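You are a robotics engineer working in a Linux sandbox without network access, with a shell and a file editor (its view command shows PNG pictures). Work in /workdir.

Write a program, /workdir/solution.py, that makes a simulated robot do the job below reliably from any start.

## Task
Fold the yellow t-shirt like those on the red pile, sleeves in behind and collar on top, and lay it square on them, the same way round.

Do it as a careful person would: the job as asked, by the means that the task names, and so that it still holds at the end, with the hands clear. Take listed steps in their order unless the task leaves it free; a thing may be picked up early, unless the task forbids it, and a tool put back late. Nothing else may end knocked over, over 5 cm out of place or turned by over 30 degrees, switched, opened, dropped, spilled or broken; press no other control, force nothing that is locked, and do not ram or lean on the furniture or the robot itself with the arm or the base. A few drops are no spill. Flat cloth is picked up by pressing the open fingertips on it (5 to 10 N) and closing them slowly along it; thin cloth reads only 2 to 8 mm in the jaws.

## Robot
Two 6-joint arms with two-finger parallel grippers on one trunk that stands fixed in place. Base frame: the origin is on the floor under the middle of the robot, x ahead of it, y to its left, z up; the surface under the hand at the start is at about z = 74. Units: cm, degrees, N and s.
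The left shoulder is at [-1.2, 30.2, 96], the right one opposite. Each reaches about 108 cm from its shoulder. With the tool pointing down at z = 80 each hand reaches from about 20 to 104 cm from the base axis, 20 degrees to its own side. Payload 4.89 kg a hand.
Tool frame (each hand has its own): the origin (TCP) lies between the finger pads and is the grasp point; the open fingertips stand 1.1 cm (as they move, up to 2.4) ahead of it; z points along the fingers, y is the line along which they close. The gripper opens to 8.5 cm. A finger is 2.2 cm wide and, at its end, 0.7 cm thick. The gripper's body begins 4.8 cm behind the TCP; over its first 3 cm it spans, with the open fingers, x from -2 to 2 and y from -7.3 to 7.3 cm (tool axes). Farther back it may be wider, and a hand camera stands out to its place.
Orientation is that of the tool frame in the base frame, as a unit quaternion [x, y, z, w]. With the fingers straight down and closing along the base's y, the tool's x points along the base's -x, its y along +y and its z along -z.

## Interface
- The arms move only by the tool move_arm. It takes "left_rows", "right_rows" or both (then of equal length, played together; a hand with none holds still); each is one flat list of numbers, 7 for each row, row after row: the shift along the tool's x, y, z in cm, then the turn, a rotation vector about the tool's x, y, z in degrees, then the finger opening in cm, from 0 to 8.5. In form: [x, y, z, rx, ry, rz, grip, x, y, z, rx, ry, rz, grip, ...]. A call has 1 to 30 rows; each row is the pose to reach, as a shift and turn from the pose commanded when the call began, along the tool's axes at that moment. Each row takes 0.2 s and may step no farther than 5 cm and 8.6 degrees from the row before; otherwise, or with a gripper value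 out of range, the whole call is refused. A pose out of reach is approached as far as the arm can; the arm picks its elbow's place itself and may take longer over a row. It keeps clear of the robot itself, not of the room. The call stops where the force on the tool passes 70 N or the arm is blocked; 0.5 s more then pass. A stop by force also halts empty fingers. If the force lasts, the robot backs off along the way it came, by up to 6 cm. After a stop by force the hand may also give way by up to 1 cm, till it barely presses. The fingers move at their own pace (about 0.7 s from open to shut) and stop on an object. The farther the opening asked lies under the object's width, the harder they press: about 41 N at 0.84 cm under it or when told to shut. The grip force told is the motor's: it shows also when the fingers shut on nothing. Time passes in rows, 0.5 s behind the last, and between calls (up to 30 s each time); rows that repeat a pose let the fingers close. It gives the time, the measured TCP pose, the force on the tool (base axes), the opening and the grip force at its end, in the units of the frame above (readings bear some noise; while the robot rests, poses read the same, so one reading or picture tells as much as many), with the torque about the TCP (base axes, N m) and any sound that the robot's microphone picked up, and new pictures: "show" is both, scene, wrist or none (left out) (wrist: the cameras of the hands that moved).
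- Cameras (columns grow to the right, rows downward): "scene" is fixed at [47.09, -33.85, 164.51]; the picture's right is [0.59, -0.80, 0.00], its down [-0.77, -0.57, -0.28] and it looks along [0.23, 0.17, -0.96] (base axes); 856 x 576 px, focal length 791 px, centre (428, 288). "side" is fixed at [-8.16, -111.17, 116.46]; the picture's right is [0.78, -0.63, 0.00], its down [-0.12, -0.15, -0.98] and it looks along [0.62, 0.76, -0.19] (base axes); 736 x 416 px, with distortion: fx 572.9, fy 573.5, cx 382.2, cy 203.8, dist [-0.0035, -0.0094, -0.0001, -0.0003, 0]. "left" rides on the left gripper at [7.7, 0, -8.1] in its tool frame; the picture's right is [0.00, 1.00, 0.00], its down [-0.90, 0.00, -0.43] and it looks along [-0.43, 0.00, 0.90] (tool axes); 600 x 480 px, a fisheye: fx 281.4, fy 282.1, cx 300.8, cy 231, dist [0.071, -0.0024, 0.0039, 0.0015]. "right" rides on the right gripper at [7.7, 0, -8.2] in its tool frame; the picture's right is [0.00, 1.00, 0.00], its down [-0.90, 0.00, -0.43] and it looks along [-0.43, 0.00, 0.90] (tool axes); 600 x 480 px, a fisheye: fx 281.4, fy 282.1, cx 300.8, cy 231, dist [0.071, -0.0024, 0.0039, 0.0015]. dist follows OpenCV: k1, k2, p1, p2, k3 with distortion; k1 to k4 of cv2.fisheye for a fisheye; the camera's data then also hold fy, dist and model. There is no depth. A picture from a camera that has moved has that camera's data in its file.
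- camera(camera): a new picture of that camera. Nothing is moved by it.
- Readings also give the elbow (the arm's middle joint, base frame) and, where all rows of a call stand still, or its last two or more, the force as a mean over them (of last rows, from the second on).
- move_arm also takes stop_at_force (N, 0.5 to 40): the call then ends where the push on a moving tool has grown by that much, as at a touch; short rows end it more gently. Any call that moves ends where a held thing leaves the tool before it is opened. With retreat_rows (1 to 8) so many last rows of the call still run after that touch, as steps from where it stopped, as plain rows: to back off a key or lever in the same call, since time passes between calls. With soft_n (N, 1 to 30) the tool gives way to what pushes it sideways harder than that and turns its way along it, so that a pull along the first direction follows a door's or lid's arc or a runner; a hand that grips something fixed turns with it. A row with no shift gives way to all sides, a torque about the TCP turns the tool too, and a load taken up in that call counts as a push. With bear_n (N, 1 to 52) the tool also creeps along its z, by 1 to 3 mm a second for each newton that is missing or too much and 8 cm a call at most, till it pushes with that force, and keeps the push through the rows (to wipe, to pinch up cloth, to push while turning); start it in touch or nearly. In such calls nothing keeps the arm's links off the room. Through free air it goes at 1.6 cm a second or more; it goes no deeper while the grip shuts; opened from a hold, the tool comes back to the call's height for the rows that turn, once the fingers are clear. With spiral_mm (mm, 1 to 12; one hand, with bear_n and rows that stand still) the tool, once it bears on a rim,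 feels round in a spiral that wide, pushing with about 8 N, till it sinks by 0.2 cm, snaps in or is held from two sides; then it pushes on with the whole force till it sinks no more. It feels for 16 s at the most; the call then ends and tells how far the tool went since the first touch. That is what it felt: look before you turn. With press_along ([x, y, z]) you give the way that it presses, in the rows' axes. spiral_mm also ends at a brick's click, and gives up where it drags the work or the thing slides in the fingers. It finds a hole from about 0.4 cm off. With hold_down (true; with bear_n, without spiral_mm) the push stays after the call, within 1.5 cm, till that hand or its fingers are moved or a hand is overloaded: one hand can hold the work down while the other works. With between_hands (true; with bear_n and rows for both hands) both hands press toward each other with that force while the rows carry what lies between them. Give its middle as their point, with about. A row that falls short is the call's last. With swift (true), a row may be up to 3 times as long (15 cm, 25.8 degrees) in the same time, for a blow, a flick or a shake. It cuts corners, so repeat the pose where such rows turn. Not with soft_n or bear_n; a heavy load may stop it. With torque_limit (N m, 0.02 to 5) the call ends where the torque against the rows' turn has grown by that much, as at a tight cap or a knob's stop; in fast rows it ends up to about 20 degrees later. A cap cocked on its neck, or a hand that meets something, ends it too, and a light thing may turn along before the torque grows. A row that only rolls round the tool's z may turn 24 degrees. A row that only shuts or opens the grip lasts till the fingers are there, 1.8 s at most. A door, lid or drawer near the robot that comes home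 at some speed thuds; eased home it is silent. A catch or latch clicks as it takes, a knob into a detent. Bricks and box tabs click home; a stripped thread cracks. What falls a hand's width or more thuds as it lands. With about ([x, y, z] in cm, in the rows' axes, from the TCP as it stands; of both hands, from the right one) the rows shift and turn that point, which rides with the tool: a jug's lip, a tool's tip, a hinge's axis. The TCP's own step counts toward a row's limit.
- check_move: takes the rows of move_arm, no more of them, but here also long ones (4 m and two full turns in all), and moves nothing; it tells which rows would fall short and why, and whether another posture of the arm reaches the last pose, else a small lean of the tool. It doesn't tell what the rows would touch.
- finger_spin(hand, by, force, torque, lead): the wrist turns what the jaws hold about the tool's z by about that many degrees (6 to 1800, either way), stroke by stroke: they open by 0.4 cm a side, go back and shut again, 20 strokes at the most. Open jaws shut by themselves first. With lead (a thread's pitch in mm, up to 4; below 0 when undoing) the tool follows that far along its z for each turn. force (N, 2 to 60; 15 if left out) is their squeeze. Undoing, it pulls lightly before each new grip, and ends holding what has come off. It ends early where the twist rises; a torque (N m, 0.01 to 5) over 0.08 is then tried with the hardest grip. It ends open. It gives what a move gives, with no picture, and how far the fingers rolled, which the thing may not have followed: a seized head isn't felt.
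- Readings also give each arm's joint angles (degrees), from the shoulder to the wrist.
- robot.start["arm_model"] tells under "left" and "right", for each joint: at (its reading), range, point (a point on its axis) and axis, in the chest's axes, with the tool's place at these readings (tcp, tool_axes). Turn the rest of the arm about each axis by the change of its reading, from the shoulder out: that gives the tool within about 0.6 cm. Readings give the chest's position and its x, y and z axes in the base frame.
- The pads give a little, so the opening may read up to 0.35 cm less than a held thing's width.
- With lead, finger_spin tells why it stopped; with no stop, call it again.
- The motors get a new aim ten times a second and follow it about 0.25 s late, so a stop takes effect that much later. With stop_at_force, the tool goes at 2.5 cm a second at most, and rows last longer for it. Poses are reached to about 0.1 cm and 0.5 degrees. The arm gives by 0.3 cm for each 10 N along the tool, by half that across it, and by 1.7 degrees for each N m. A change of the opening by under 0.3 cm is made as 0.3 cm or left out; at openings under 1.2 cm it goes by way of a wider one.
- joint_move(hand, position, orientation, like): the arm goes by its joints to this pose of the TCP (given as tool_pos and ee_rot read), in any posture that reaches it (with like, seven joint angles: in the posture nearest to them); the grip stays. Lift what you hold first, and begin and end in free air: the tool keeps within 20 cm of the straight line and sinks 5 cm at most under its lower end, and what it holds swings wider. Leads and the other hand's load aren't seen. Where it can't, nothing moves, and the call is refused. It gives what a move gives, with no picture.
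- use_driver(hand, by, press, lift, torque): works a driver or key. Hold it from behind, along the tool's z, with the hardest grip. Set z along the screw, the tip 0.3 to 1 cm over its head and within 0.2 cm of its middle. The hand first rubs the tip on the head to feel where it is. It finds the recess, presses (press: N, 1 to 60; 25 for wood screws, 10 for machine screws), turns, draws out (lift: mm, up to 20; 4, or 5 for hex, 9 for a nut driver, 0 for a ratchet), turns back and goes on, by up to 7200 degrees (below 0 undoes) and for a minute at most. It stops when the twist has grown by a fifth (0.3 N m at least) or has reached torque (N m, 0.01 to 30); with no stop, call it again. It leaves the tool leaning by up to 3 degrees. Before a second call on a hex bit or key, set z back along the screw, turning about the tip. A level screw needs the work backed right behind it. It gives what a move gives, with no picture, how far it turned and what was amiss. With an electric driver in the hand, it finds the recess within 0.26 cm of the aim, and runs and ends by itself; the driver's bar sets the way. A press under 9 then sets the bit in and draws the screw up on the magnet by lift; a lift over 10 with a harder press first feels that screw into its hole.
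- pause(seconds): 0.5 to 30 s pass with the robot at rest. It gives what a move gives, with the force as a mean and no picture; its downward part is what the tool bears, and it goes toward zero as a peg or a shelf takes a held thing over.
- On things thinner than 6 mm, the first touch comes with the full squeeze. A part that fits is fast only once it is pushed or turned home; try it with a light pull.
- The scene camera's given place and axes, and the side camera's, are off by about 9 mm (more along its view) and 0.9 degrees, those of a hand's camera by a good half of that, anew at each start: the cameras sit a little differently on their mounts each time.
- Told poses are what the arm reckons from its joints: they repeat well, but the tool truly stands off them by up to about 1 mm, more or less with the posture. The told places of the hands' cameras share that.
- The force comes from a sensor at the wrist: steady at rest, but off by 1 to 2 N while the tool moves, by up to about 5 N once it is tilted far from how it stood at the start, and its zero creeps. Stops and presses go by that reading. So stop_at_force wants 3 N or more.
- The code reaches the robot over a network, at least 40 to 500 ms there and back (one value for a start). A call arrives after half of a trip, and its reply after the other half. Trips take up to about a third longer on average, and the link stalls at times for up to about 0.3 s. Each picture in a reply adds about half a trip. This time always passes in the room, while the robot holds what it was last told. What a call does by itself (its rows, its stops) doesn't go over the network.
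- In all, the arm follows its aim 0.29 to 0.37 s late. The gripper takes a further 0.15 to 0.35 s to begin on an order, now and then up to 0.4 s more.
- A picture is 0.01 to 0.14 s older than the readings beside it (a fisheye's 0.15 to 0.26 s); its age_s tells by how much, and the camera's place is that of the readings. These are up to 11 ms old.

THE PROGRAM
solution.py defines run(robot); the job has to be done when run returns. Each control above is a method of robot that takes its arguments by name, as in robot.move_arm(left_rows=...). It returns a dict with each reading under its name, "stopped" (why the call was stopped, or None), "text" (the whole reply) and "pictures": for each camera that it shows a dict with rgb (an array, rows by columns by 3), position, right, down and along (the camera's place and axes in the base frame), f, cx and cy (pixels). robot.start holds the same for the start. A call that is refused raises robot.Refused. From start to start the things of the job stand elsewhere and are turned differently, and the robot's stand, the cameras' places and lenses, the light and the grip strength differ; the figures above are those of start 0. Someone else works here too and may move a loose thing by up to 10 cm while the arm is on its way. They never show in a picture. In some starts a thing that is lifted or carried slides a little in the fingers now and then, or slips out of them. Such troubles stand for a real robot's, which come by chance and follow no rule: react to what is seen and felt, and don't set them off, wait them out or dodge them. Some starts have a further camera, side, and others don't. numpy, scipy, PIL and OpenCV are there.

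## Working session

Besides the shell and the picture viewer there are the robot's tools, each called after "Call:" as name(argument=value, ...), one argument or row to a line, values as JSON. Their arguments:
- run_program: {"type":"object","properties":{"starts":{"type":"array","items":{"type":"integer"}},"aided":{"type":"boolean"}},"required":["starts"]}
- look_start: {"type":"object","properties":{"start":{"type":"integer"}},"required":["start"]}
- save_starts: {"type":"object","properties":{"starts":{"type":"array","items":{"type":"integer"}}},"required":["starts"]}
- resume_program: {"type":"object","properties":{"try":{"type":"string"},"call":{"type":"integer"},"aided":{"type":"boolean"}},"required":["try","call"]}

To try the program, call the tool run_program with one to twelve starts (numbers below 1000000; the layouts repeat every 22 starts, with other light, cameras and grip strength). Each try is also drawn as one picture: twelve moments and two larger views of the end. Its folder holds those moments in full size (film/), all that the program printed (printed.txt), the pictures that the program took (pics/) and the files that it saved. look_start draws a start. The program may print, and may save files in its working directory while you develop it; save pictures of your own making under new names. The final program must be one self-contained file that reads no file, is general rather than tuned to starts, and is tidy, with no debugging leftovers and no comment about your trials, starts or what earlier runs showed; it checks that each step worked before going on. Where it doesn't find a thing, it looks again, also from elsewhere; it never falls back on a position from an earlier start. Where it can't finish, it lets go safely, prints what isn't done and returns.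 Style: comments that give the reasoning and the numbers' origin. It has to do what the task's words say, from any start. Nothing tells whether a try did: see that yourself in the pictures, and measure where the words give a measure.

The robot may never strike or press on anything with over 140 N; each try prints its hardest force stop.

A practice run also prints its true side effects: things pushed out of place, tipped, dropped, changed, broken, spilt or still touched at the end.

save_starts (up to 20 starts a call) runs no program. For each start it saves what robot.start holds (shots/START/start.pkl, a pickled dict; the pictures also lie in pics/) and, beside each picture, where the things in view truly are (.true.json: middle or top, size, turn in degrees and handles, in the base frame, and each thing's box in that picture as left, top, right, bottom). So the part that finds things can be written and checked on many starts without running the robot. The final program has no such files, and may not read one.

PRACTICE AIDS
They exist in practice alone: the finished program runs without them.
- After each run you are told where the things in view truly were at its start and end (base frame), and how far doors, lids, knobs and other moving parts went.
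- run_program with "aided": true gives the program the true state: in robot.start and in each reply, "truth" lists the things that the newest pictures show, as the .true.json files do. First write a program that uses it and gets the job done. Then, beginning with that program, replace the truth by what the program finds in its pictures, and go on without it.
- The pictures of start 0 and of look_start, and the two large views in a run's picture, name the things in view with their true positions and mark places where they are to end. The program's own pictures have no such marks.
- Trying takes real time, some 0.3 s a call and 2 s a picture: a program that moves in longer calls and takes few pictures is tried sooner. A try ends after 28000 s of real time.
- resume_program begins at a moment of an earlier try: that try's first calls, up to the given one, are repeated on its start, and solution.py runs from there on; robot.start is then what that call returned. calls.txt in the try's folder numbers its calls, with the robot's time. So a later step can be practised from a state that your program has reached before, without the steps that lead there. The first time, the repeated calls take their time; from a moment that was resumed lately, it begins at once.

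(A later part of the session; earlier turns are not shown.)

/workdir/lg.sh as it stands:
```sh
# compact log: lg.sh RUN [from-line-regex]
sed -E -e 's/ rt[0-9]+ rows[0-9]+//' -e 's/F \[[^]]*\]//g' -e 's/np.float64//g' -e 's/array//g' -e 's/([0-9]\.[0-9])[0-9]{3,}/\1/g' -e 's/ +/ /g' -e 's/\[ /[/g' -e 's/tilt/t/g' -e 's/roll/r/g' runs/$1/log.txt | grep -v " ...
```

Call:
run_program(
  starts=[198,219,211,203,209,212,200,206],
)

```text
start 198: the program ran to its end; ended at 245 s after 58 calls; force stops 0; side effects: none; picture: runs/067_start198/film.png
truly, at the start (base frame, cm): yellow t-shirt middle [69.9, -32.2, 76.6], its own corners (two of the hem, then the upper outer ends) [[64.9, -28.9, 74.6], [70.3, -28.5, 74.2], [67.7, -34.9, 74.1], [82.0, -24.0, 74.7]], the middle of its top edge [75.3, -33.4, 74.2], 20% lying open; folded red t-shirt middle [45.0, -61.6, 77.1], turned -137.0 degrees; folded red t-shirt middle [44.9, -63.0, 75.0], turned -140.0 degrees
truly, at the end (base frame, cm): yellow t-shirt middle [43.0, -60.0, 79.8], its own corners (two of the hem, then the upper outer ends) [[52.9, -67.5, 78.7], [48.5, -71.3, 79.3], [46.0, -58.6, 79.4], [42.6, -64.0, 80.1]], the middle of its top edge [50.1, -69.5, 80.5], 25% lying open; folded red t-shirt middle [45.0, -61.6, 77.1], turned -137.0 degrees; folded red t-shirt middle [44.9, -63.0, 75.0], turned -140.0 degrees
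final [-0.7 -0.3  1.1 -1.1] -1.0 0.0 {'its size': 1.0, 'its extent': 1.0, 'its edges': 1.1, 'its place': 2.1, 'a part that sticks out': 1.2, 'its corners': 2.4, 'creases': 0.5, 'a hidden front': 5.1, 'its collar': 1.5}
The yellow shirt lies folded on the pile.

start 219: the program ran to its end; ended at 236 s after 57 calls; force stops 0; side effects: none; picture: runs/067_start219/film.png
truly, at the start (base frame, cm): yellow t-shirt middle [69.5, -36.6, 76.6], its own corners (two of the hem, then the upper outer ends) [[63.6, -35.5, 74.6], [68.4, -33.0, 74.2], [68.4, -39.9, 74.1], [77.4, -24.4, 74.7]], the middle of its top edge [74.9, -35.6, 74.2], 20% lying open; folded red t-shirt middle [56.6, -67.7, 77.1], turned -122.0 degrees; folded red t-shirt middle [57.7, -68.6, 75.0], turned -125.0 degrees
truly, at the end (base frame, cm): yellow t-shirt middle [56.3, -67.8, 80.3], its own corners (two of the hem, then the upper outer ends) [[67.6, -69.5, 78.3], [63.4, -76.1, 79.4], [58.4, -66.1, 79.6], [62.1, -67.0, 80.2]], the middle of its top edge [66.3, -73.8, 82.9], 22% lying open; folded red t-shirt middle [56.6, -67.7, 77.1], turned -122.0 degrees; folded red t-shirt middle [57.7, -68.6, 75.0], turned -125.0 degrees; checked napkin middle [72.6, -99.1, 75.5], its own corners [[73.4, -94.4, 74.1], [81.9, -95.2, 74.1], [82.6, -106.0, 74.1], [59.1, -98.8, 74.1]], 33% lying open
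final [-1.1 -0.9 -0.4  1.2] -2.0 0.8 {'its size': 2.0, 'its extent': 2.3, 'its edges': 1.2, 'its place': 1.6, 'a part that sticks out': 1.4, 'its corners': 2.9, 'creases': 0.6, 'a hidden front': 5.7, 'its collar': 1.5}
The yellow shirt lies folded on the pile.

start 211: the program ran to its end; ended at 212 s after 52 calls; force stops 0; side effects: none; picture: runs/067_start211/film.png
truly, at the start (base frame, cm): yellow t-shirt middle [74.4, -40.3, 76.6], its own corners (two of the hem, then the upper outer ends) [[69.0, -37.7, 74.6], [74.3, -36.6, 74.2], [72.5, -43.2, 74.1], [85.3, -30.6, 74.7]], the middle of its top edge [79.9, -40.8, 74.2], 20% lying open; folded red t-shirt middle [53.0, -67.1, 77.1], turned -125.0 degrees; folded red t-shirt middle [54.0, -68.0, 75.0], turned -128.0 degrees
truly, at the end (base frame, cm): yellow t-shirt middle [51.7, -67.3, 80.2], its own corners (two of the hem, then the upper outer ends) [[62.4, -65.2, 78.3], [57.8, -77.0, 78.7], [53.6, -65.5, 81.4], [52.7, -68.4, 81.2]], the middle of its top edge [61.1, -73.9, 82.2], 24% lying open; folded red t-shirt middle [53.0, -67.1, 77.1], turned -125.0 degrees; folded red t-shirt middle [54.0, -68.0, 75.0], turned -128.0 degrees
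final [-1.2  0.1  0.4  0.4] -1.1 0.8 {'its size': 1.1, 'its extent': 1.6, 'its edges': 1.2, 'its place': 1.3, 'a part that sticks out': 0.9, 'its corners': 3.1, 'creases': 0.3, 'a hidden front': 2.2, 'its collar': 0.2}
The yellow shirt lies folded on the pile.

start 203: the program ran to its end; ended at 202 s after 52 calls; force stops 0; side effects: none; picture: runs/067_start203/film.png
truly, at the start (base frame, cm): yellow t-shirt middle [74.9, -36.0, 76.6], its own corners (two of the hem, then the upper outer ends) [[70.5, -32.0, 74.6], [75.9, -32.4, 74.2], [72.3, -38.3, 74.1], [88.1, -29.7, 74.7]], the middle of its top edge [80.1, -38.0, 74.2], 20% lying open; folded red t-shirt middle [45.3, -58.4, 77.1], turned -129.0 degrees; folded red t-shirt middle [46.1, -59.6, 75.0], turned -132.0 degrees
truly, at the end (base frame, cm): yellow t-shirt middle [43.6, -57.8, 79.9], its own corners (two of the hem, then the upper outer ends) [[57.1, -63.2, 78.5], [48.0, -69.0, 79.2], [45.2, -55.0, 80.1], [43.8, -60.0, 80.4]], the middle of its top edge [51.7, -65.8, 80.2], 26% lying open; folded red t-shirt middle [45.3, -58.4, 77.1], turned -129.0 degrees; folded red t-shirt middle [46.1, -59.6, 75.0], turned -132.0 degrees
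final [-0.4  1.2  0.8  0. ] 0.8 0.8 {'its size': 0.8, 'its extent': 1.6, 'its edges': 1.2, 'its place': 1.7, 'a part that sticks out': 1.0, 'its corners': 3.6, 'creases': 5.1, 'a hidden front': 11.9, 'its collar': 0.8}
The yellow shirt lies folded on the pile.

start 209: the program ran to its end; ended at 264 s after 63 calls; force stops 0; side effects: none; picture: runs/067_start209/film.png
truly, at the start (base frame, cm): yellow t-shirt middle [77.2, -36.7, 76.6], its own corners (two of the hem, then the upper outer ends) [[72.1, -33.6, 74.6], [77.5, -32.9, 74.2], [75.1, -39.4, 74.1], [88.9, -28.0, 74.7]], the middle of its top edge [82.7, -37.7, 74.2], 20% lying open; folded red t-shirt middle [41.6, -69.4, 77.1], turned -160.0 degrees; folded red t-shirt middle [41.5, -70.3, 75.0], turned -162.0 degrees
truly, at the end (base frame, cm): yellow t-shirt middle [41.2, -69.6, 80.3], its own corners (two of the hem, then the upper outer ends) [[49.0, -79.2, 78.1], [40.0, -80.0, 79.1], [43.8, -69.7, 81.4], [39.7, -72.8, 80.9]], the middle of its top edge [45.9, -79.8, 80.4], 24% lying open; folded red t-shirt middle [41.6, -69.4, 77.1], turned -160.0 degrees; folded red t-shirt middle [41.5, -70.3, 75.0], turned -162.0 degrees
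final [-0.7 -0.4 -1.5  1.6] -1.0 0.3 {'its size': 1.0, 'its extent': 0.8, 'its edges': 1.6, 'its place': 1.4, 'a part that sticks out': 0.6, 'its corners': 2.7, 'creases': 1.1, 'a hidden front': 1.5, 'its collar': 1.2}
The yellow shirt lies folded on the pile.

start 212: the program ran to its end; ended at 410 s after 96 calls; force stops 1, the hardest at 70 N; side effects: tee is still touched; picture: runs/067_start212/film.png
truly, at the start (base frame, cm): yellow t-shirt middle [79.8, -39.4, 76.6], its own corners (two of the hem, then the upper outer ends) [[74.2, -37.4, 74.6], [79.3, -35.7, 74.2], [78.3, -42.5, 74.1], [89.5, -28.5, 74.7]], the middle of its top edge [85.3, -39.3, 74.2], 20% lying open; folded red t-shirt middle [64.1, -69.4, 77.1], turned -115.0 degrees; folded red t-shirt middle [65.1, -70.3, 75.0], turned -117.0 degrees
truly, at the end (base frame, cm): yellow t-shirt middle [90.8, -42.9, 74.6], its own corners (two of the hem, then the upper outer ends) [[83.0, -16.8, 74.4], [67.6, -37.3, 74.2], [78.9, -68.9, 74.4], [114.2, -31.2, 76.8]], the middle of its top edge [104.2, -56.7, 74.2], 81% lying open; table caddy leaflet middle [111.7, -73.4, 87.3], turned -135.0 degrees
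trying again: stopped in row 20 (right hand): the force on the tool passed its limit at 70 N (the readings are from after the stop); the commanded pose is now the measured one
trying again: stopped in row 20 (right hand): the arm was blocked (forearm on something outside); the commanded pose is now the measured one
trying again: stopped in row 19 (right hand): the arm was blocked; the commanded pose is now the measured one
trying again: stopped in row 18 (right hand): the arm was blocked; the commanded pose is now the measured one
trying again: an arm fell short of its aim
trying again: an arm fell short of its aim
trying again: stopped in row 3 (right hand): the arm was blocked; the commanded pose is now the measured one
trying again: an arm fell short of its aim
trying again: an arm fell short of its aim
trying again: an arm fell short of its aim
trying again: stopped in row 18 (right hand): the arm was blocked; the commanded pose is now the measured one
trying again: an arm fell short of its aim
trying again: an arm fell short of its aim
trying again: stopped in row 3 (right hand): the arm was blocked; the commanded pose is now the measured one
trying again: an arm fell short of its aim
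trying again: stopped in row 18 (right hand): the arm was blocked (forearm on something outside); the commanded pose is now the measured one
trying again: an arm fell short of its aim
trying again: an arm fell short of its aim
trying again: an arm fell short of its aim
trying again: stopped in row 3 (right hand): the arm was blocked; the commanded pose is now the measured one
Not done: the yellow shirt doesn't lie neatly folded on the pile, as too many steps went wrong

start 200: the program ran to its end; ended at 492 s after 115 calls; force stops 0; side effects: none; picture: runs/067_start200/film.png
truly, at the start (base frame, cm): yellow t-shirt middle [78.9, -34.7, 76.6], its own corners (two of the hem, then the upper outer ends) [[73.3, -32.7, 74.6], [78.4, -31.0, 74.2], [77.4, -37.9, 74.1], [88.7, -23.9, 74.7]], the middle of its top edge [84.5, -34.6, 74.2], 20% lying open; folded red t-shirt middle [58.4, -67.9, 77.1], turned -150.0 degrees; folded red t-shirt middle [58.0, -69.2, 75.0], turned -153.0 degrees
truly, at the end (base frame, cm): yellow t-shirt middle [57.2, -67.3, 80.0], its own corners (two of the hem, then the upper outer ends) [[66.1, -77.5, 79.1], [59.6, -78.9, 79.4], [59.8, -65.3, 79.8], [56.9, -70.2, 80.0]], the middle of its top edge [61.6, -77.3, 80.9], 24% lying open; folded red t-shirt middle [58.4, -67.9, 77.1], turned -150.0 degrees; folded red t-shirt middle [58.0, -69.2, 75.0], turned -153.0 degrees; checked napkin middle [76.2, -95.6, 75.5], its own corners [[76.9, -90.8, 74.1], [85.4, -91.6, 74.1], [86.1, -102.5, 74.1], [62.6, -95.3, 74.1]], 33% lying open
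final [-1.6  0.4 -0.3  2.8] -1.2 2.5 {'its size': 2.5, 'its extent': 3.3, 'its edges': 2.8, 'its place': 3.0, 'a part that sticks out': 0.9, 'its corners': 3.5, 'creases': 1.3, 'a hidden front': 5.2, 'its collar': 1.5}
trying again: the shirt is on the pile, but not neat, for its extent and its edges
final [-1.   0.   0.2  0.7] -1.0 1.0 {'its size': 1.0, 'its extent': 2.2, 'its edges': 1.0, 'its place': 1.5, 'a part that sticks out': 1.2, 'its corners': 2.8, 'creases': 1.6, 'a hidden front': 6.8, 'its collar': 1.2}
The yellow shirt lies folded on the pile.

start 206: the program ran to its end; ended at 226 s after 53 calls; force stops 0; side effects: none; picture: runs/067_start206/film.png
truly, at the start (base frame, cm): yellow t-shirt middle [68.9, -33.0, 76.6], its own corners (two of the hem, then the upper outer ends) [[63.5, -30.5, 74.6], [68.7, -29.2, 74.2], [67.1, -35.9, 74.1], [79.6, -23.0, 74.7]], the middle of its top edge [74.4, -33.3, 74.2], 21% lying open; folded red t-shirt middle [48.9, -77.4, 77.1], turned -133.0 degrees; folded red t-shirt middle [49.2, -78.6, 75.0], turned -135.0 degrees
truly, at the end (base frame, cm): yellow t-shirt middle [48.2, -76.4, 80.3], its own corners (two of the hem, then the upper outer ends) [[59.8, -83.8, 78.9], [51.9, -86.7, 79.1], [49.8, -75.0, 81.0], [47.5, -78.2, 81.6]], the middle of its top edge [56.3, -83.9, 82.3], 22% lying open; folded red t-shirt middle [48.9, -77.4, 77.1], turned -133.0 degrees; folded red t-shirt middle [49.2, -78.6, 75.0], turned -135.0 degrees; checked napkin middle [72.6, -99.1, 75.5], its own corners [[73.4, -94.4, 74.1], [81.9, -95.2, 74.1], [82.6, -106.0, 74.1], [59.1, -98.8, 74.1]], 33% lying open
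final [-0.1 -1.2  0.2  0.4] -1.3 0.6 {'its size': 1.3, 'its extent': 0.8, 'its edges': 1.2, 'its place': 0.8, 'a part that sticks out': 0.8, 'its corners': 2.9, 'creases': 1.2, 'a hidden front': 2.8, 'its collar': 0.2}
The yellow shirt lies folded on the pile.
```

```bash
cd /workdir && sh lg.sh 067_start212 | head -80; cat runs/067_start212/calls.txt | cut -c1-220 | sed -n 1,70p
```

```text
t2.6 l [56.1 -0.4 103.6] t0 r28 w8.51 r [59.9 -44.8 127.6] t0 r-27 w8.51 
t5.4 l [36. -34. 26.1] t0 r-10 w8.51 r [39.9 27.9 30.1] t0 r-31 w8.51 
t8.4 l [36. -34. 26.1] t0 r-10 w8.51 r [43.1 45.8 3. ] t0 r-23 w0.00 
t11.0 l [36. -34. 26.1] t0 r-10 w8.51 r [43.1 45.8 0. ] t0 r-23 w0.00 stopped in row 10 (right hand): the force on the tool changed by as much as was asked; the commanded
 SHORT right [43.2 45.8 -0.6] [43.1 45.8 2.4] right joints allow a turn about the tool's z of: [150.0, -190.0] | stopped in row 10 (right hand): the force on the tool cha
t12.4 l [36. -34. 26.] t0 r-10 w8.51 r [43.3 45.8 9.9] t0 r-23 w0.00 
t15.9 l [36. -34. 26.] t0 r-10 w8.51 r [61.5 33.3 34. ] t0 r76 w8.51 
t22.0 l [36. -34. 26.] t0 r-10 w8.51 r [76.9 33.3 34.1] t0 r-90 w8.51 
table [90.3 1.2 74. ] camera [0.1 0.1] [([68.4, 32.3]), ([68.1, 32.2])]
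t26.3 l [36. -34. 26.] t0 r-10 w8.51 r [68.4 32.4 6.9] t0 r-8 w0.00 
t28.9 l [36. -34. 26.] t0 r-10 w8.51 r [68.4 32.2 4.1] t0 r-8 w0.00 stopped in row 9 (right hand): the force on the tool changed by as much as was asked; the commanded po
 SHORT right [68.3 32.3 3.4] [68.4 32.2 6.5] right joints allow a turn about the tool's z of: [160.0, -180.0] | stopped in row 9 (right hand): the force on the tool chang
t30.2 l [36. -34. 26.] t0 r-10 w8.51 r [68.3 32.3 14.1] t0 r-8 w0.00 
t32.2 l [36. -34. 26.] t0 r-10 w8.51 r [61.3 38.2 28.1] t0 r-13 w8.51 
t34.3 l [36. -34. 26.] t0 r-10 w8.51 r [75.4 38.2 28. ] t0 r-1 w8.51 
height -0.1 [68.4 32.3] [68.4 32.2]
t37.9 l [36. -34. 26.] t0 r-10 w8.51 r [38.7 22.4 49.7] t6 r-34 w8.51 
edge -0.2
t41.3 l [36. -33.7 26. ] t0 r-10 w8.51 r [68.3 38.6 27.9] t0 r-7 w8.51 
pile 4.0 [68.4 32.5] 111.0 20.2 22.9
t44.7 l [36. -34. 26.1] t0 r-10 w8.51 r [38.7 22.4 49.7] t5 r-35 w8.51 
follow [455.1 433.8] [-0.2 -0.5]
layout [18.5 -11.6] 64.4 4.6 {-1: (28.3), 1: (28.7)} {-1: (11.5), 1: (12.1)} False 350.88
t47.4 l [36. -34. 26.] t0 r-10 w8.51 r [27.7 24.2 27.3] t0 r-40 w8.51 
t49.5 l [36. -34. 26.] t0 r-10 w8.51 r [43.7 24.3 27.3] t0 r-30 w8.51 
tips [(([49.2, 24. , 2.6]), 98), (([21.3, 20. , 1.2]), 89), (([40.3, 10.1, 1. ]), 79), (([31.9, 32.8, 0.7]), 70), (([44.4, 14.1, 1.5]), 62)]
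t53.6 l [36. -34. 26.] t0 r-10 w8.51 r [17.3 19.6 16. ] t0 r48 w8.51 
t61.4 l [36. -34. 26.] t0 r-10 w8.51 r [22.3 20.2 0.2] t0 r51 w0.35 
t67.0 l [36. -34. 25.9] t0 r-9 w8.51 r [23.7 3.4 62.7] t26 r5 w0.35 
t72.4 l [30.1 5.5 24.4] t15 r-9 w8.51 r [53.4 54.4 15. ] t2 r-15 w0.35 
trail [26.4 10.5] [-0.7 -0.7] 85.0 53.7
t76.5 l [27.2 11.4 0.6] t24 r-37 w0.24 r [53.4 54.4 15. ] t2 r-15 w0.35 
t80.4 l [37.1 1.3 42. ] t23 r-5 w0.24 r [46.2 52.9 42.6] t30 r-12 w0.35 
t84.8 l [16. 1. 14.2] t9 r-17 w0.24 r [25.2 52.9 14.6] t35 r-27 w8.51 
t87.7 l [16. 1. 14.2] t9 r-17 w0.24 r [44. 26. 34.] t0 r-30 w8.51 
third [(([29.4, 11.8]), 53, ([11.4, 12.9])), (([39., 13.]), 74, ([20.6, 15.8])), (([35.2, 36.9]), 56, ([12.6, 38.7]))]
t93.1 l [16. 1. 14.2] t9 r-17 w0.24 r [37.8 14.3 0.2] t0 r-119 w0.32 
shift [4. -1.4 0. ] -0.0 2.5
t99.9 l [62.9 10.7 42.9] t53 r22 w0.24 r [73.8 42.9 53.6] t11 r2 w0.32 
t105.7 l [22.4 6.1 2.6] t9 r-14 w0.24 r [9.2 39.6 3.2] t38 r-45 w0.32 
t108.2 l [22.3 6.1 11.3] t11 r-14 w2.53 r [9.2 39.7 12.5] t39 r-58 w2.53 
t111.8 l [35.9 -34.1 25.9] t0 r-10 w8.51 r [38.9 22.3 49.7] t6 r-34 w8.51 
follow [455.2 432.9] [-0.2 -0.5]
layout [34.6 4. ] 94.9 0.8 {-1: (2.8), 1: (4.2)} {-1: (26.9), 1: (26.8)} False 1584.08
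t122.6 l [21.6 5.8 0.3] t9 r-10 w0.32 r [6.1 38. 0.9] t45 r8 w0.45 
shift [4. -1.4 0. ] -0.0 2.5
t129.8 l [63.2 10.8 42. ] t53 r22 w0.32 r [73.5 43.2 54.1] t11 r2 w0.40 
t135.5 l [22.2 6.1 2.7] t9 r-14 w0.32 r [9.2 39.2 3.2] t39 r-45 w0.40 
t137.8 l [22.2 6.1 11.5] t11 r-14 w2.53 r [9.2 39.2 12.5] t38 r-58 w2.53 
t141.3 l [36.1 -34. 25.9] t0 r-9 w8.51 r [38.8 22.4 49.7] t6 r-34 w8.51 
follow [455.9 432.9] [-0.2 -0.2]
layout [34.8 4.5] 93.0 1.3 {-1: (1.5), 1: (3.3)} {-1: (26.3), 1: (26.4)} False 1638.52
t151.8 l [20.4 5.3 0.3] t6 r-12 w0.35 r [8.2 38.7 0.9] t42 r0 w0.51 
shift [4. -1.4 0. ] -0.0 2.5
t158.6 l [63. 10.9 42.2] t53 r22 w0.35 r [74. 43.2 53.7] t11 r2 w0.48 
t164.3 l [22.3 6. 2.6] t8 r-14 w0.35 r [9.1 39.3 3.4] t39 r-45 w0.48 
t166.7 l [22.3 6. 11.3] t11 r-14 w2.56 r [9.1 39.3 12.6] t38 r-58 w2.43 
t170.3 l [36.1 -34. 25.9] t0 r-10 w8.51 r [38.7 22.3 49.8] t5 r-35 w8.48 
follow [455.3 433.6] [-0.2 -0.5]
layout [35.3 4.9] 95.6 0.7 {-1: (1.9), 1: (4.6)} {-1: (25.6), 1: (26.9)} False 1599.6
t178.2 l [21.1 5.5 0.3] t9 r-9 w0.40 r [7.6 38.3 0.9] t42 r1 w0.45 
shift [4. -1.4 0. ] -0.0 2.5
t185.0 l [63.1 10.8 42.1] t53 r22 w0.40 r [73.5 43. 54.2] t12 r2 w0.40 
t191.5 l [22.2 6.1 2.8] t8 r-14 w0.40 r [9.5 39.2 2.9] t38 r-45 w0.40 
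t194.8 l [22.2 6. 11.6] t11 r-14 w2.48 r [9.5 39.2 12.2] t38 r-58 w2.48 
t198.4 l [36.1 -34. 26. ] t0 r-9 w8.51 r [38.7 22.3 49.8] t6 r-35 w8.51 
follow [451.8 431.3] [-0.2 -0.5]
layout [35.1 3.4] 94.1 0.8 {-1: (2.2), 1: (4.6)} {-1: (25.1), 1: (27.1)} False 1573.16
t208.8 l [20.9 5.3 0.3] t6 r-11 w0.51 r [8.6 38.4 0.8] t39 r9 w0.40 
shift [4. -1.4 0. ] -0.0 2.5
t215.9 l [62.8 10.9 42.4] t53 r22 w0.48 r [73.8 42.6 53.9] t11 r2 w0.35 
t222.4 l [22.3 6.1 2.6] t8 r-14 w0.48 r [9.1 39.5 3.5] t38 r-45 w0.35 
t224.7 l [22.3 6.1 11.4] t11 r-14 w2.48 r [9.1 39.5 12.8] t39 r-58 w2.48 
t229.1 l [36. -34. 26.] t0 r-10 w8.48 r [38.8 22.2 49.8] t5 r-35 w8.51 
follow [454.9 433.6] [-0.2 -0.2]
layout [35.5 3.9] 96.7 0.8 {-1: (1.9), 1: (3.0)} {-1: (24.2), 1: (26.2)} False 1597.44
t234.4 l [46.9 9.8 0.5] t21 r8 w2.96 r [56. 42.6 2. ] t1 r80 w3.01 stopped in row 20 (right hand): the force on the tool passed its limit at 70 N (the readings are from a
 SHORT right [56. 42.4 2. ] [56. 42.7 4.4] left joints allow a turn about the tool's z of: [180.0, -160.0] | right joints allow a turn about the tool's z of: [250.0, -90.
TROUBLE stopped in row 20 (right hand): the force on the tool passed its limit at 70 N (the readings are from after the stop); the commanded pose is now the measured one 
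t236.6 l [46.9 9.8 9.4] t20 r8 w2.37 r [55.9 42.7 10.7] t0 r80 w2.43 
1 2.6 s move_arm
2 5.4 s move_arm
3 8.4 s move_arm
4 11.0 s move_arm
5 12.4 s move_arm
6 15.9 s move_arm
7 22.0 s move_arm
8 26.3 s move_arm
9 28.9 s move_arm
10 30.2 s move_arm
11 32.2 s move_arm
12 34.3 s move_arm
13 37.9 s move_arm
14 41.3 s move_arm
15 44.7 s move_arm
16 47.4 s move_arm
17 49.5 s move_arm
18 53.6 s move_arm
19 61.4 s move_arm
20 67.0 s move_arm
21 72.4 s move_arm
22 76.5 s move_arm
23 80.4 s move_arm
24 84.8 s move_arm
25 87.7 s move_arm
26 93.1 s move_arm
27 99.9 s move_arm
28 105.7 s move_arm
29 108.2 s move_arm
30 111.8 s move_arm
31 122.6 s move_arm
32 129.8 s move_arm
33 135.5 s move_arm
34 137.8 s move_arm
35 141.3 s move_arm
36 151.8 s move_arm
37 158.6 s move_arm
38 164.3 s move_arm
39 166.7 s move_arm
40 170.3 s move_arm
41 178.2 s move_arm
42 185.0 s move_arm
43 191.5 s move_arm
44 194.8 s move_arm
45 198.4 s move_arm
46 208.8 s move_arm
47 215.9 s move_arm
48 222.4 s move_arm
49 224.7 s move_arm
50 229.1 s move_arm
51 234.4 s move_arm
52 236.6 s move_arm
53 240.4 s move_arm
54 247.9 s move_arm
55 255.0 s move_arm
56 260.6 s move_arm
57 263.0 s move_arm
58 266.6 s move_arm
59 276.9 s move_arm
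60 284.2 s move_arm
61 289.9 s move_arm
62 292.1 s move_arm
63 295.7 s move_arm
64 306.2 s move_arm
65 313.5 s move_arm
66 314.8 s move_arm
67 320.4 s move_arm
68 322.8 s move_arm
69 326.4 s move_arm
70 331.9 s move_arm
```

View /workdir/runs/067_start212/film.png

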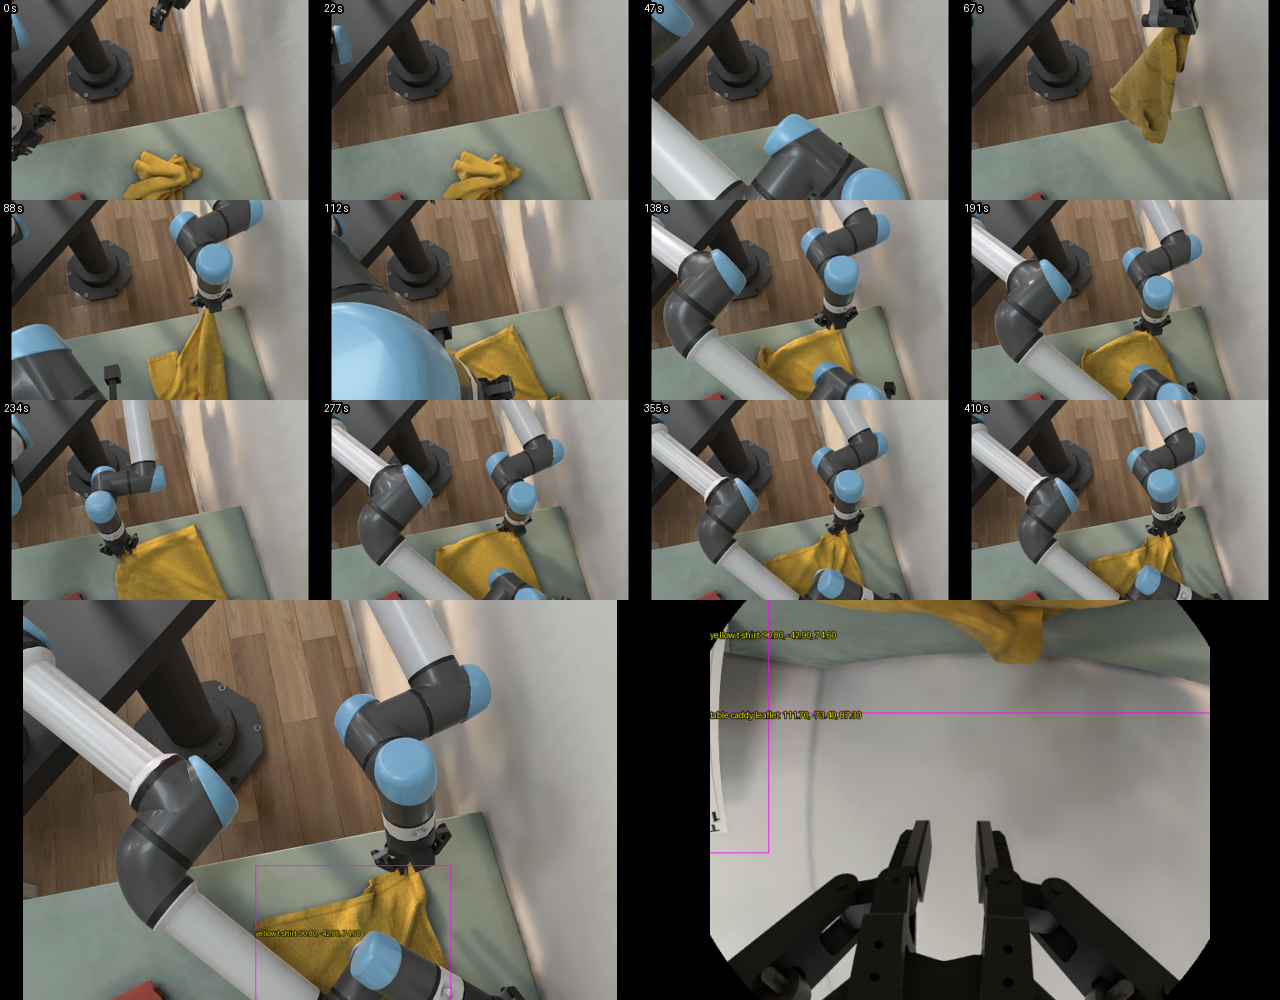

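```bash
cd /workdir && cat src/a_base.py
```

```text
import math

import cv2
import numpy as np
from scipy import ndimage
from scipy.spatial import cKDTree
from scipy.spatial.transform import Rotation

UP = np.array([0.0, 0.0, 1.0])
OPEN = 8.5          # the gripper's widest opening
TIP = 2.4           # shut fingertips stand this far ahead of the TCP
FINGER = 1.1        # half a finger's width
ROW_S = 0.2         # a row's duration


class Trouble(Exception):
    """A step did not work, but may be tried again."""


class Spoilt(Trouble):
    """The shirt isn't as the next step needs it, and has to be spread out anew."""


class Lost(Trouble):
    """There is no way to go on."""


def unit(x):
    x = np.asarray(x, float)
    return x / max(np.linalg.norm(x), 1e-9)


def norm(x):
    return float(np.linalg.norm(x))


def heading(degrees):
    a = math.radians(degrees)
    return np.array([math.cos(a), math.sin(a)])


def angle_of(d):
    return math.degrees(math.atan2(d[1], d[0]))


def left_of(d):
    return np.array([-d[1], d[0]])


def at(xy, z):
    return np.array([xy[0], xy[1], z], float)


def sides_of(axis):
    """The matrix that takes a point to (right of the axis, along it)."""
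    return np.column_stack([-left_of(axis), axis])


def leaning(tilt, toward):
    """The fingers' direction when they lean from straight down toward a heading."""
    t = math.radians(tilt)
    return at(unit(toward[:2]) * math.sin(t), -math.cos(t))


def through(*steps):
    """Steps, each a pose for every hand, regrouped as a path for every hand."""
    return {hand: [step[hand] for step in steps] for hand in steps[0]}


# ---------------------------------------------------------------- arms

class Arm:
    """One arm's geometry, in the working frame.

    A pose is 7 numbers: the TCP, the fingers' direction, and the roll of the
    last joint. Interpolating these never winds that joint past its stop.
    """

    ROLL_LIMIT = 168.0   # the joint stops at 175

    def __init__(self, name, model, chest, chest_axes):
        self.name = name
        point = np.array(model["point"]) @ chest_axes + chest
        axis = np.array(model["axis"]) @ chest_axes
        tcp = np.array(model["tcp"]) @ chest_axes + chest
        side = unit(axis[1])

        def in_plane(d):
            return norm(d - side * (d @ side))

        self.foot = self.base = point[0]
        self.upper = in_plane(point[3] - point[1])
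        self.fore = in_plane(point[4] - point[3])
        self.hand = abs((point[5] - tcp) @ unit(axis[6]))
        wrist = tcp + unit(point[6] - tcp) * self.hand
        self.link = in_plane(wrist - point[4])
        self.offset = float((wrist - point[0]) @ side)

    def chain(self, p, fingers):
        """The last link's direction, the forearm's end, and its distance from the shoulder."""
        wrist = p - fingers * self.hand
        d = wrist - self.base
        r = max(norm(d[:2]), abs(self.offset) + 1)
        ahead = heading(angle_of(d) - math.degrees(math.asin(self.offset / r)))
        side = at(left_of(ahead), 0)
        link = unit(np.cross(fingers, side))
        end = wrist - link * self.link - side * self.offset
        return link, end, norm(end - self.base)

    def spare(self, p, fingers):
        """How much farther the arm could stretch."""
        return self.upper + self.fore - self.chain(p, fingers)[2]

    def axes(self, pose):
        z = unit(pose[3:6])
        link = self.chain(pose[:3], z)[0]
        r = math.radians(pose[6])
        x = -(link * math.cos(r) + np.cross(link, z) * math.sin(r))
        return np.column_stack([x, np.cross(z, x), z])

    def roll(self, p, fingers, front):
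        """The roll that turns the hand's front (the side away from its camera) toward `front`."""
        link = self.chain(p, fingers)[0]
        return math.degrees(math.atan2(front @ np.cross(link, fingers), front @ link))

    def pose(self, p, fingers=-UP, front=None, near=None):
        """With `near`, the fingers may swap places: the roll nearest to it is taken."""
        p, fingers = np.asarray(p, float), unit(fingers)
        roll = 0.0 if front is None else self.roll(p, fingers, np.resize(np.r_[front, 0.0], 3))
        if near is not None:
            roll += 180 * round((near - roll) / 180)
            if abs(roll) > self.ROLL_LIMIT:
                roll -= math.copysign(180, roll)
        return np.r_[p, fingers, np.clip(roll, -self.ROLL_LIMIT, self.ROLL_LIMIT)]

    def within_reach(self, pose):
        """The pose, leaned about its fingertips as far as the arm needs to reach it."""
        tips, fingers = pose[:3] + TIP * unit(pose[3:6]), unit(pose[3:6])
        away = at(unit((tips - self.base)[:2]), 0)
        for _ in range(40):
            if self.spare(tips - TIP * fingers, fingers) > 1.0:
                break
            fingers = unit(fingers + 0.015 * away)
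        return np.r_[tips - TIP * fingers, fingers, pose[6]]


class Rig:
    """The robot, seen from a working frame that is later laid on the table's corner."""

    def __init__(self, robot):
        self.robot = robot
        self.now = robot.start
        chest, axes = np.array(self.now["chest position"]), np.array(self.now["chest axes"])
        self.arms = {h: Arm(h, robot.start["arm_model"][h], chest, axes) for h in ("left", "right")}
        self.left, self.right = self.arms["left"], self.arms["right"]
        self.grip = {h: OPEN if self.width(h) > 1.5 else 0.0 for h in self.arms}
        self.camera_shift = {h: np.zeros(3) for h in self.arms}   # in the tool's axes
        self.set_frame(np.zeros(3), np.eye(3))

    def set_frame(self, origin, axes):
        self.origin, self.frame = origin, axes
        for arm in self.arms.values():
            arm.base = (arm.foot - origin) @ axes

    def time(self):
        return self.now["time_s"]

    def width(self, hand):
        return self.now[hand + "_grip_width"]

    def tcp(self, hand):
        return (np.array(self.now[hand + "_tool_pos"]) - self.origin) @ self.frame

    def axes(self, hand):
        return self.frame.T @ Rotation.from_quat(self.now[hand + "_ee_rot"]).as_matrix()

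    def pose(self, hand):
        p, axes = self.tcp(hand), self.axes(hand)
        return np.r_[p, axes[:, 2], self.arms[hand].roll(p, axes[:, 2], -axes[:, 0])]

    def picture(self, hand):
        reply = self.now
        if hand not in (reply.get("pictures") or {}):
            reply = self.robot.camera(camera=hand)
        picture = Picture(reply["pictures"][hand], self.origin, self.frame)
        picture.place += self.axes(hand) @ self.camera_shift[hand]
        return picture

    def plan(self):
        return Plan(self)


class Plan:
    """A sequence of moves, sent in as few calls as possible."""

    def __init__(self, rig):
        self.rig = rig
        self.state = {h: np.r_[rig.pose(h), rig.grip[h]] for h in rig.arms}
        self.legs = []
        self.used = set()

    def pose(self, hand):
        return self.state[hand][:7].copy()

    def go(self, left=None, right=None, speed=22.0, ease=1, grip=None):
        """Pass through the poses, both hands in step.

        `ease` averages the path over so many rows. That rounds its corners, and
        over 6 rows (a hanging shirt's period of 1.3 s) it leaves no swing.
        """
        ways = {h: np.atleast_2d(w) for h, w in (("left", left), ("right", right)) if w is not None}
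        self.used |= set(ways)
        rows = {h: [s[:7]] for h, s in self.state.items()}
        for i in range(max(len(w) for w in ways.values())):
            goals = {h: ways[h][min(i, len(ways[h]) - 1)] if h in ways else rows[h][-1] for h in rows}
            count = max(self._count(h, rows[h][-1], goals[h], speed) for h in ways)
            for h in rows:
                rows[h] += list(np.linspace(rows[h][-1], goals[h], count + 1)[1:])
        leg = {}
        for h in rows:
            path = np.array([rows[h][0]] * (ease - 1) + rows[h][1:] + [rows[h][-1]] * (ease - 1))
            path = [path[i:i + ease].mean(0) for i in range(len(path) - ease + 1)]
            if h in ways:
                path = [self.rig.arms[h].within_reach(pose) for pose in path]
            opening = grip if grip is not None and h in ways else self.state[h][7]
            leg[h] = np.c_[path, np.full(len(path), opening)]
        return self._add(leg)

    def _count(self, hand, a, b, speed):
        """Rows needed to keep under the speed and under a row's limit of 5 cm and 8.6 degrees."""
        arm = self.rig.arms[hand]
        turns = Rotation.from_matrix([arm.axes(x) for x in np.linspace(a, b, 9)])
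        turn = 8 * np.degrees((turns[:-1].inv() * turns[1:]).magnitude()).max()
        return max(1, math.ceil(norm(b[:3] - a[:3]) / min(speed * ROW_S, 4.7)), math.ceil(turn / 7.8))

    def grip(self, **openings):
        """A row that only works the fingers lasts until they are there."""
        self.used |= set(openings)
        return self._add({h: np.r_[s[:7], openings.get(h, s[7])][None] for h, s in self.state.items()})

    def wait(self, rows):
        return self._add({h: np.tile(s, (rows, 1)) for h, s in self.state.items()})

    def _add(self, leg):
        self.legs.append(leg)
        self.state = {h: leg[h][-1] for h in leg}
        return self

    def run(self, look=False, **options):
        """Returns why the robot stopped early, or None."""
        calls = []
        for leg in self.legs:
            for i in range(0, len(leg["left"]), 30):
                part = {h: leg[h][i:i + 30] for h in leg}
                if calls and len(calls[-1]["left"]) + len(part["left"]) <= 30:
                    calls[-1] = {h: np.vstack([calls[-1][h], part[h]]) for h in part}
                else:
                    calls.append(part)
        rig = self.rig
        for call in calls:
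            arguments = dict(options, **{h + "_rows": self._rows(h, call[h]) for h in self.used})
            if look and call is calls[-1]:
                arguments["show"] = "wrist"
            rig.now = rig.robot.move_arm(**arguments)
            for h in self.used:
                rig.grip[h] = float(call[h][0 if rig.now["stopped"] else -1, 7])
            if rig.now["stopped"]:
                return rig.now["stopped"]
        return None

    def _rows(self, hand, path):
        """Rows from the measured pose; a step over the limit is cut short and made up by the next."""
        p, axes = self.rig.tcp(hand), self.rig.axes(hand)
        shift, turn, rows = np.zeros(3), Rotation.identity(), []
        for pose in path:
            step = (pose[:3] - p) @ axes - shift
            shift = shift + step * min(1.0, 4.95 / max(norm(step), 1e-9))
            goal = Rotation.from_matrix(axes.T @ self.rig.arms[hand].axes(pose))
            step = (turn.inv() * goal).as_rotvec(degrees=True)
            turn = turn * Rotation.from_rotvec(step * min(1.0, 8.3 / max(norm(step), 1e-9)), degrees=True)
            rows += [*shift, *turn.as_rotvec(degrees=True), pose[7]]
        return [round(float(x), 3) for x in rows]


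# ---------------------------------------------------------------- pictures

class Picture:
    """A hand camera's picture, with the camera's place in the working frame."""

    def __init__(self, data, origin, frame):
        self.rgb = np.ascontiguousarray(data["rgb"], np.uint8)
        self.place = (np.array(data["position"]) - origin) @ frame
        self.axes = frame.T @ np.column_stack([data["right"], data["down"], data["along"]])
        self.focal = np.array([data["f"], data.get("fy", data["f"])])
        self.centre = np.array([data["cx"], data["cy"]])
        self.theta = np.linspace(0, 1.5, 301)
        self.radius = self.theta * np.polyval([*np.array(data["dist"])[::-1], 1], self.theta ** 2)

    def pixels(self, points):
        d = (points - self.place) @ self.axes
        r = np.hypot(d[..., 0], d[..., 1]) + 1e-9
        scale = np.interp(np.arctan2(r, d[..., 2]), self.theta, self.radius) / r
        return d[..., :2] * scale[..., None] * self.focal + self.centre

    def rays(self, pixels):
        d = (np.asarray(pixels, float) - self.centre) / self.focal
        r = np.hypot(d[..., 0], d[..., 1]) + 1e-9
        theta = np.interp(r, self.radius, self.theta)
        return np.concatenate([d * (np.sin(theta) / r)[..., None], np.cos(theta)[..., None]], -1) @ self.axes.T

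    def clear(self):
        """Pixels inside the lens's circle that the open fingers don't cover."""
        rows, cols = np.indices(self.rgb.shape[:2])
        x, y = (cols - self.centre[0]) / self.focal[0], (rows - self.centre[1]) / self.focal[1]
        # The open fingertips show 0.2 to 0.3 rad under the centre and 0.37 rad to each side.
        return (np.hypot(x, y) < 1.15) & ((y < 0.16) | ((abs(x) < 0.3) & (y < 0.55)))


def disc(radius):
    size = 2 * int(round(radius)) + 1
    return cv2.getStructuringElement(cv2.MORPH_ELLIPSE, (size, size))


def opened(mask, radius):
    return cv2.morphologyEx(mask.astype(np.uint8), cv2.MORPH_OPEN, disc(radius)) > 0


def closed(mask, radius):
    return cv2.morphologyEx(mask.astype(np.uint8), cv2.MORPH_CLOSE, disc(radius)) > 0


def largest(mask):
    labels, count = ndimage.label(mask)
    if count == 0:
        return mask
    return labels == 1 + np.argmax(np.bincount(labels.ravel())[1:])


class TopView:
    """A picture redrawn as seen from straight above, true to scale at one height.

    Colours are told by log(red/green) and log(blue/green), less the table's,
    which takes out shade and the camera's cast. The shirt then reads
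    (0.3, -0.8), the pile (0.8, 0), wood (0.3, -0.2) and the wall (0.1, 0.05).
    """

    STEP = 0.25   # between an outline's points

    def __init__(self, picture, low, high, z=0.0, scale=5.0):
        self.low, self.scale = np.array(low, float), scale
        cols, rows = np.ceil((np.array(high) - self.low) * scale).astype(int)
        self.grid = self.points(np.stack(np.meshgrid(np.arange(cols), np.arange(rows)), -1))
        source = picture.pixels(np.dstack([self.grid, np.full((rows, cols), z)])).astype(np.float32)
        self.rgb = cv2.remap(picture.rgb, source, None, cv2.INTER_CUBIC)
        self.seen = cv2.remap(picture.clear().astype(np.uint8), source, None, cv2.INTER_NEAREST) > 0
        r, g, b = cv2.split(np.log(cv2.GaussianBlur(self.rgb.astype(np.float32), (0, 0), 0.8) + 2))
        self.redness, self.blueness = r - g, b - g
        coloured = opened(self.seen & ((self.redness > 0.5) | (self.blueness < -0.65)), scale / 2)
        table = self.seen & (self.redness < 0.1) & (self.blueness > -0.35)
        table &= self.depth(~coloured) < 10
        if table.any():
            self.redness -= np.median(self.redness[table])
            self.blueness -= np.median(self.blueness[table])

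    def points(self, cells):
        return self.low + np.asarray(cells, float) / self.scale

    def cells(self, points):
        return (np.asarray(points, float) - self.low) * self.scale

    def sample(self, image, points):
        cells = self.cells(points)
        return ndimage.map_coordinates(np.asarray(image, np.float32), [cells[..., 1], cells[..., 0]], order=1)

    def depth(self, mask):
        """How far each cell lies inside a patch."""
        return ndimage.distance_transform_edt(mask) / self.scale

    def peak(self, image):
        return self.grid.reshape(-1, 2)[np.argmax(image)]

    def area(self, mask):
        return mask.sum() / self.scale ** 2

    def outline(self, mask):
        """A patch's outline as evenly spaced, lightly smoothed points, anticlockwise."""
        if self.area(mask) < 8:
            raise Trouble("the cloth isn't in the picture")
        contour = max(cv2.findContours(mask.astype(np.uint8), cv2.RETR_EXTERNAL, cv2.CHAIN_APPROX_NONE)[0], key=len)
        ring = self.points(contour[::1 if cv2.contourArea(contour, True) > 0 else -1, 0])
        return spaced(ndimage.gaussian_filter1d(ring, 1.0, axis=0, mode="wrap"), self.STEP)

    def yellow(self):
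        return self.seen & (self.blueness < -0.42) & (self.redness < 0.62)

    def red(self):
        return self.seen & (self.redness > 0.45) & (self.blueness > -0.3)

    def light(self):
        """The logarithm of brightness, in which seams and creases show alike in sun and shade."""
        return np.log(self.rgb[..., :2].astype(np.float32).sum(2) + 4)

    def bare(self):
        """The table's own colour; the hands are as grey, but far darker."""
        grey = self.seen & (abs(self.redness) < 0.12) & (abs(self.blueness) < 0.2)
        return grey & (self.rgb[..., 1] > 0.55 * np.median(self.rgb[grey, 1])) if grey.any() else grey

    def shirt(self):
        """The shirt, with its print."""
        return ndimage.binary_fill_holes(largest(opened(self.yellow(), 1)))

    def pile(self):
        """The largest patch of plain red; a checked pattern doesn't outlast the opening."""
        return largest(opened(self.red(), 1.5 * self.scale))
```

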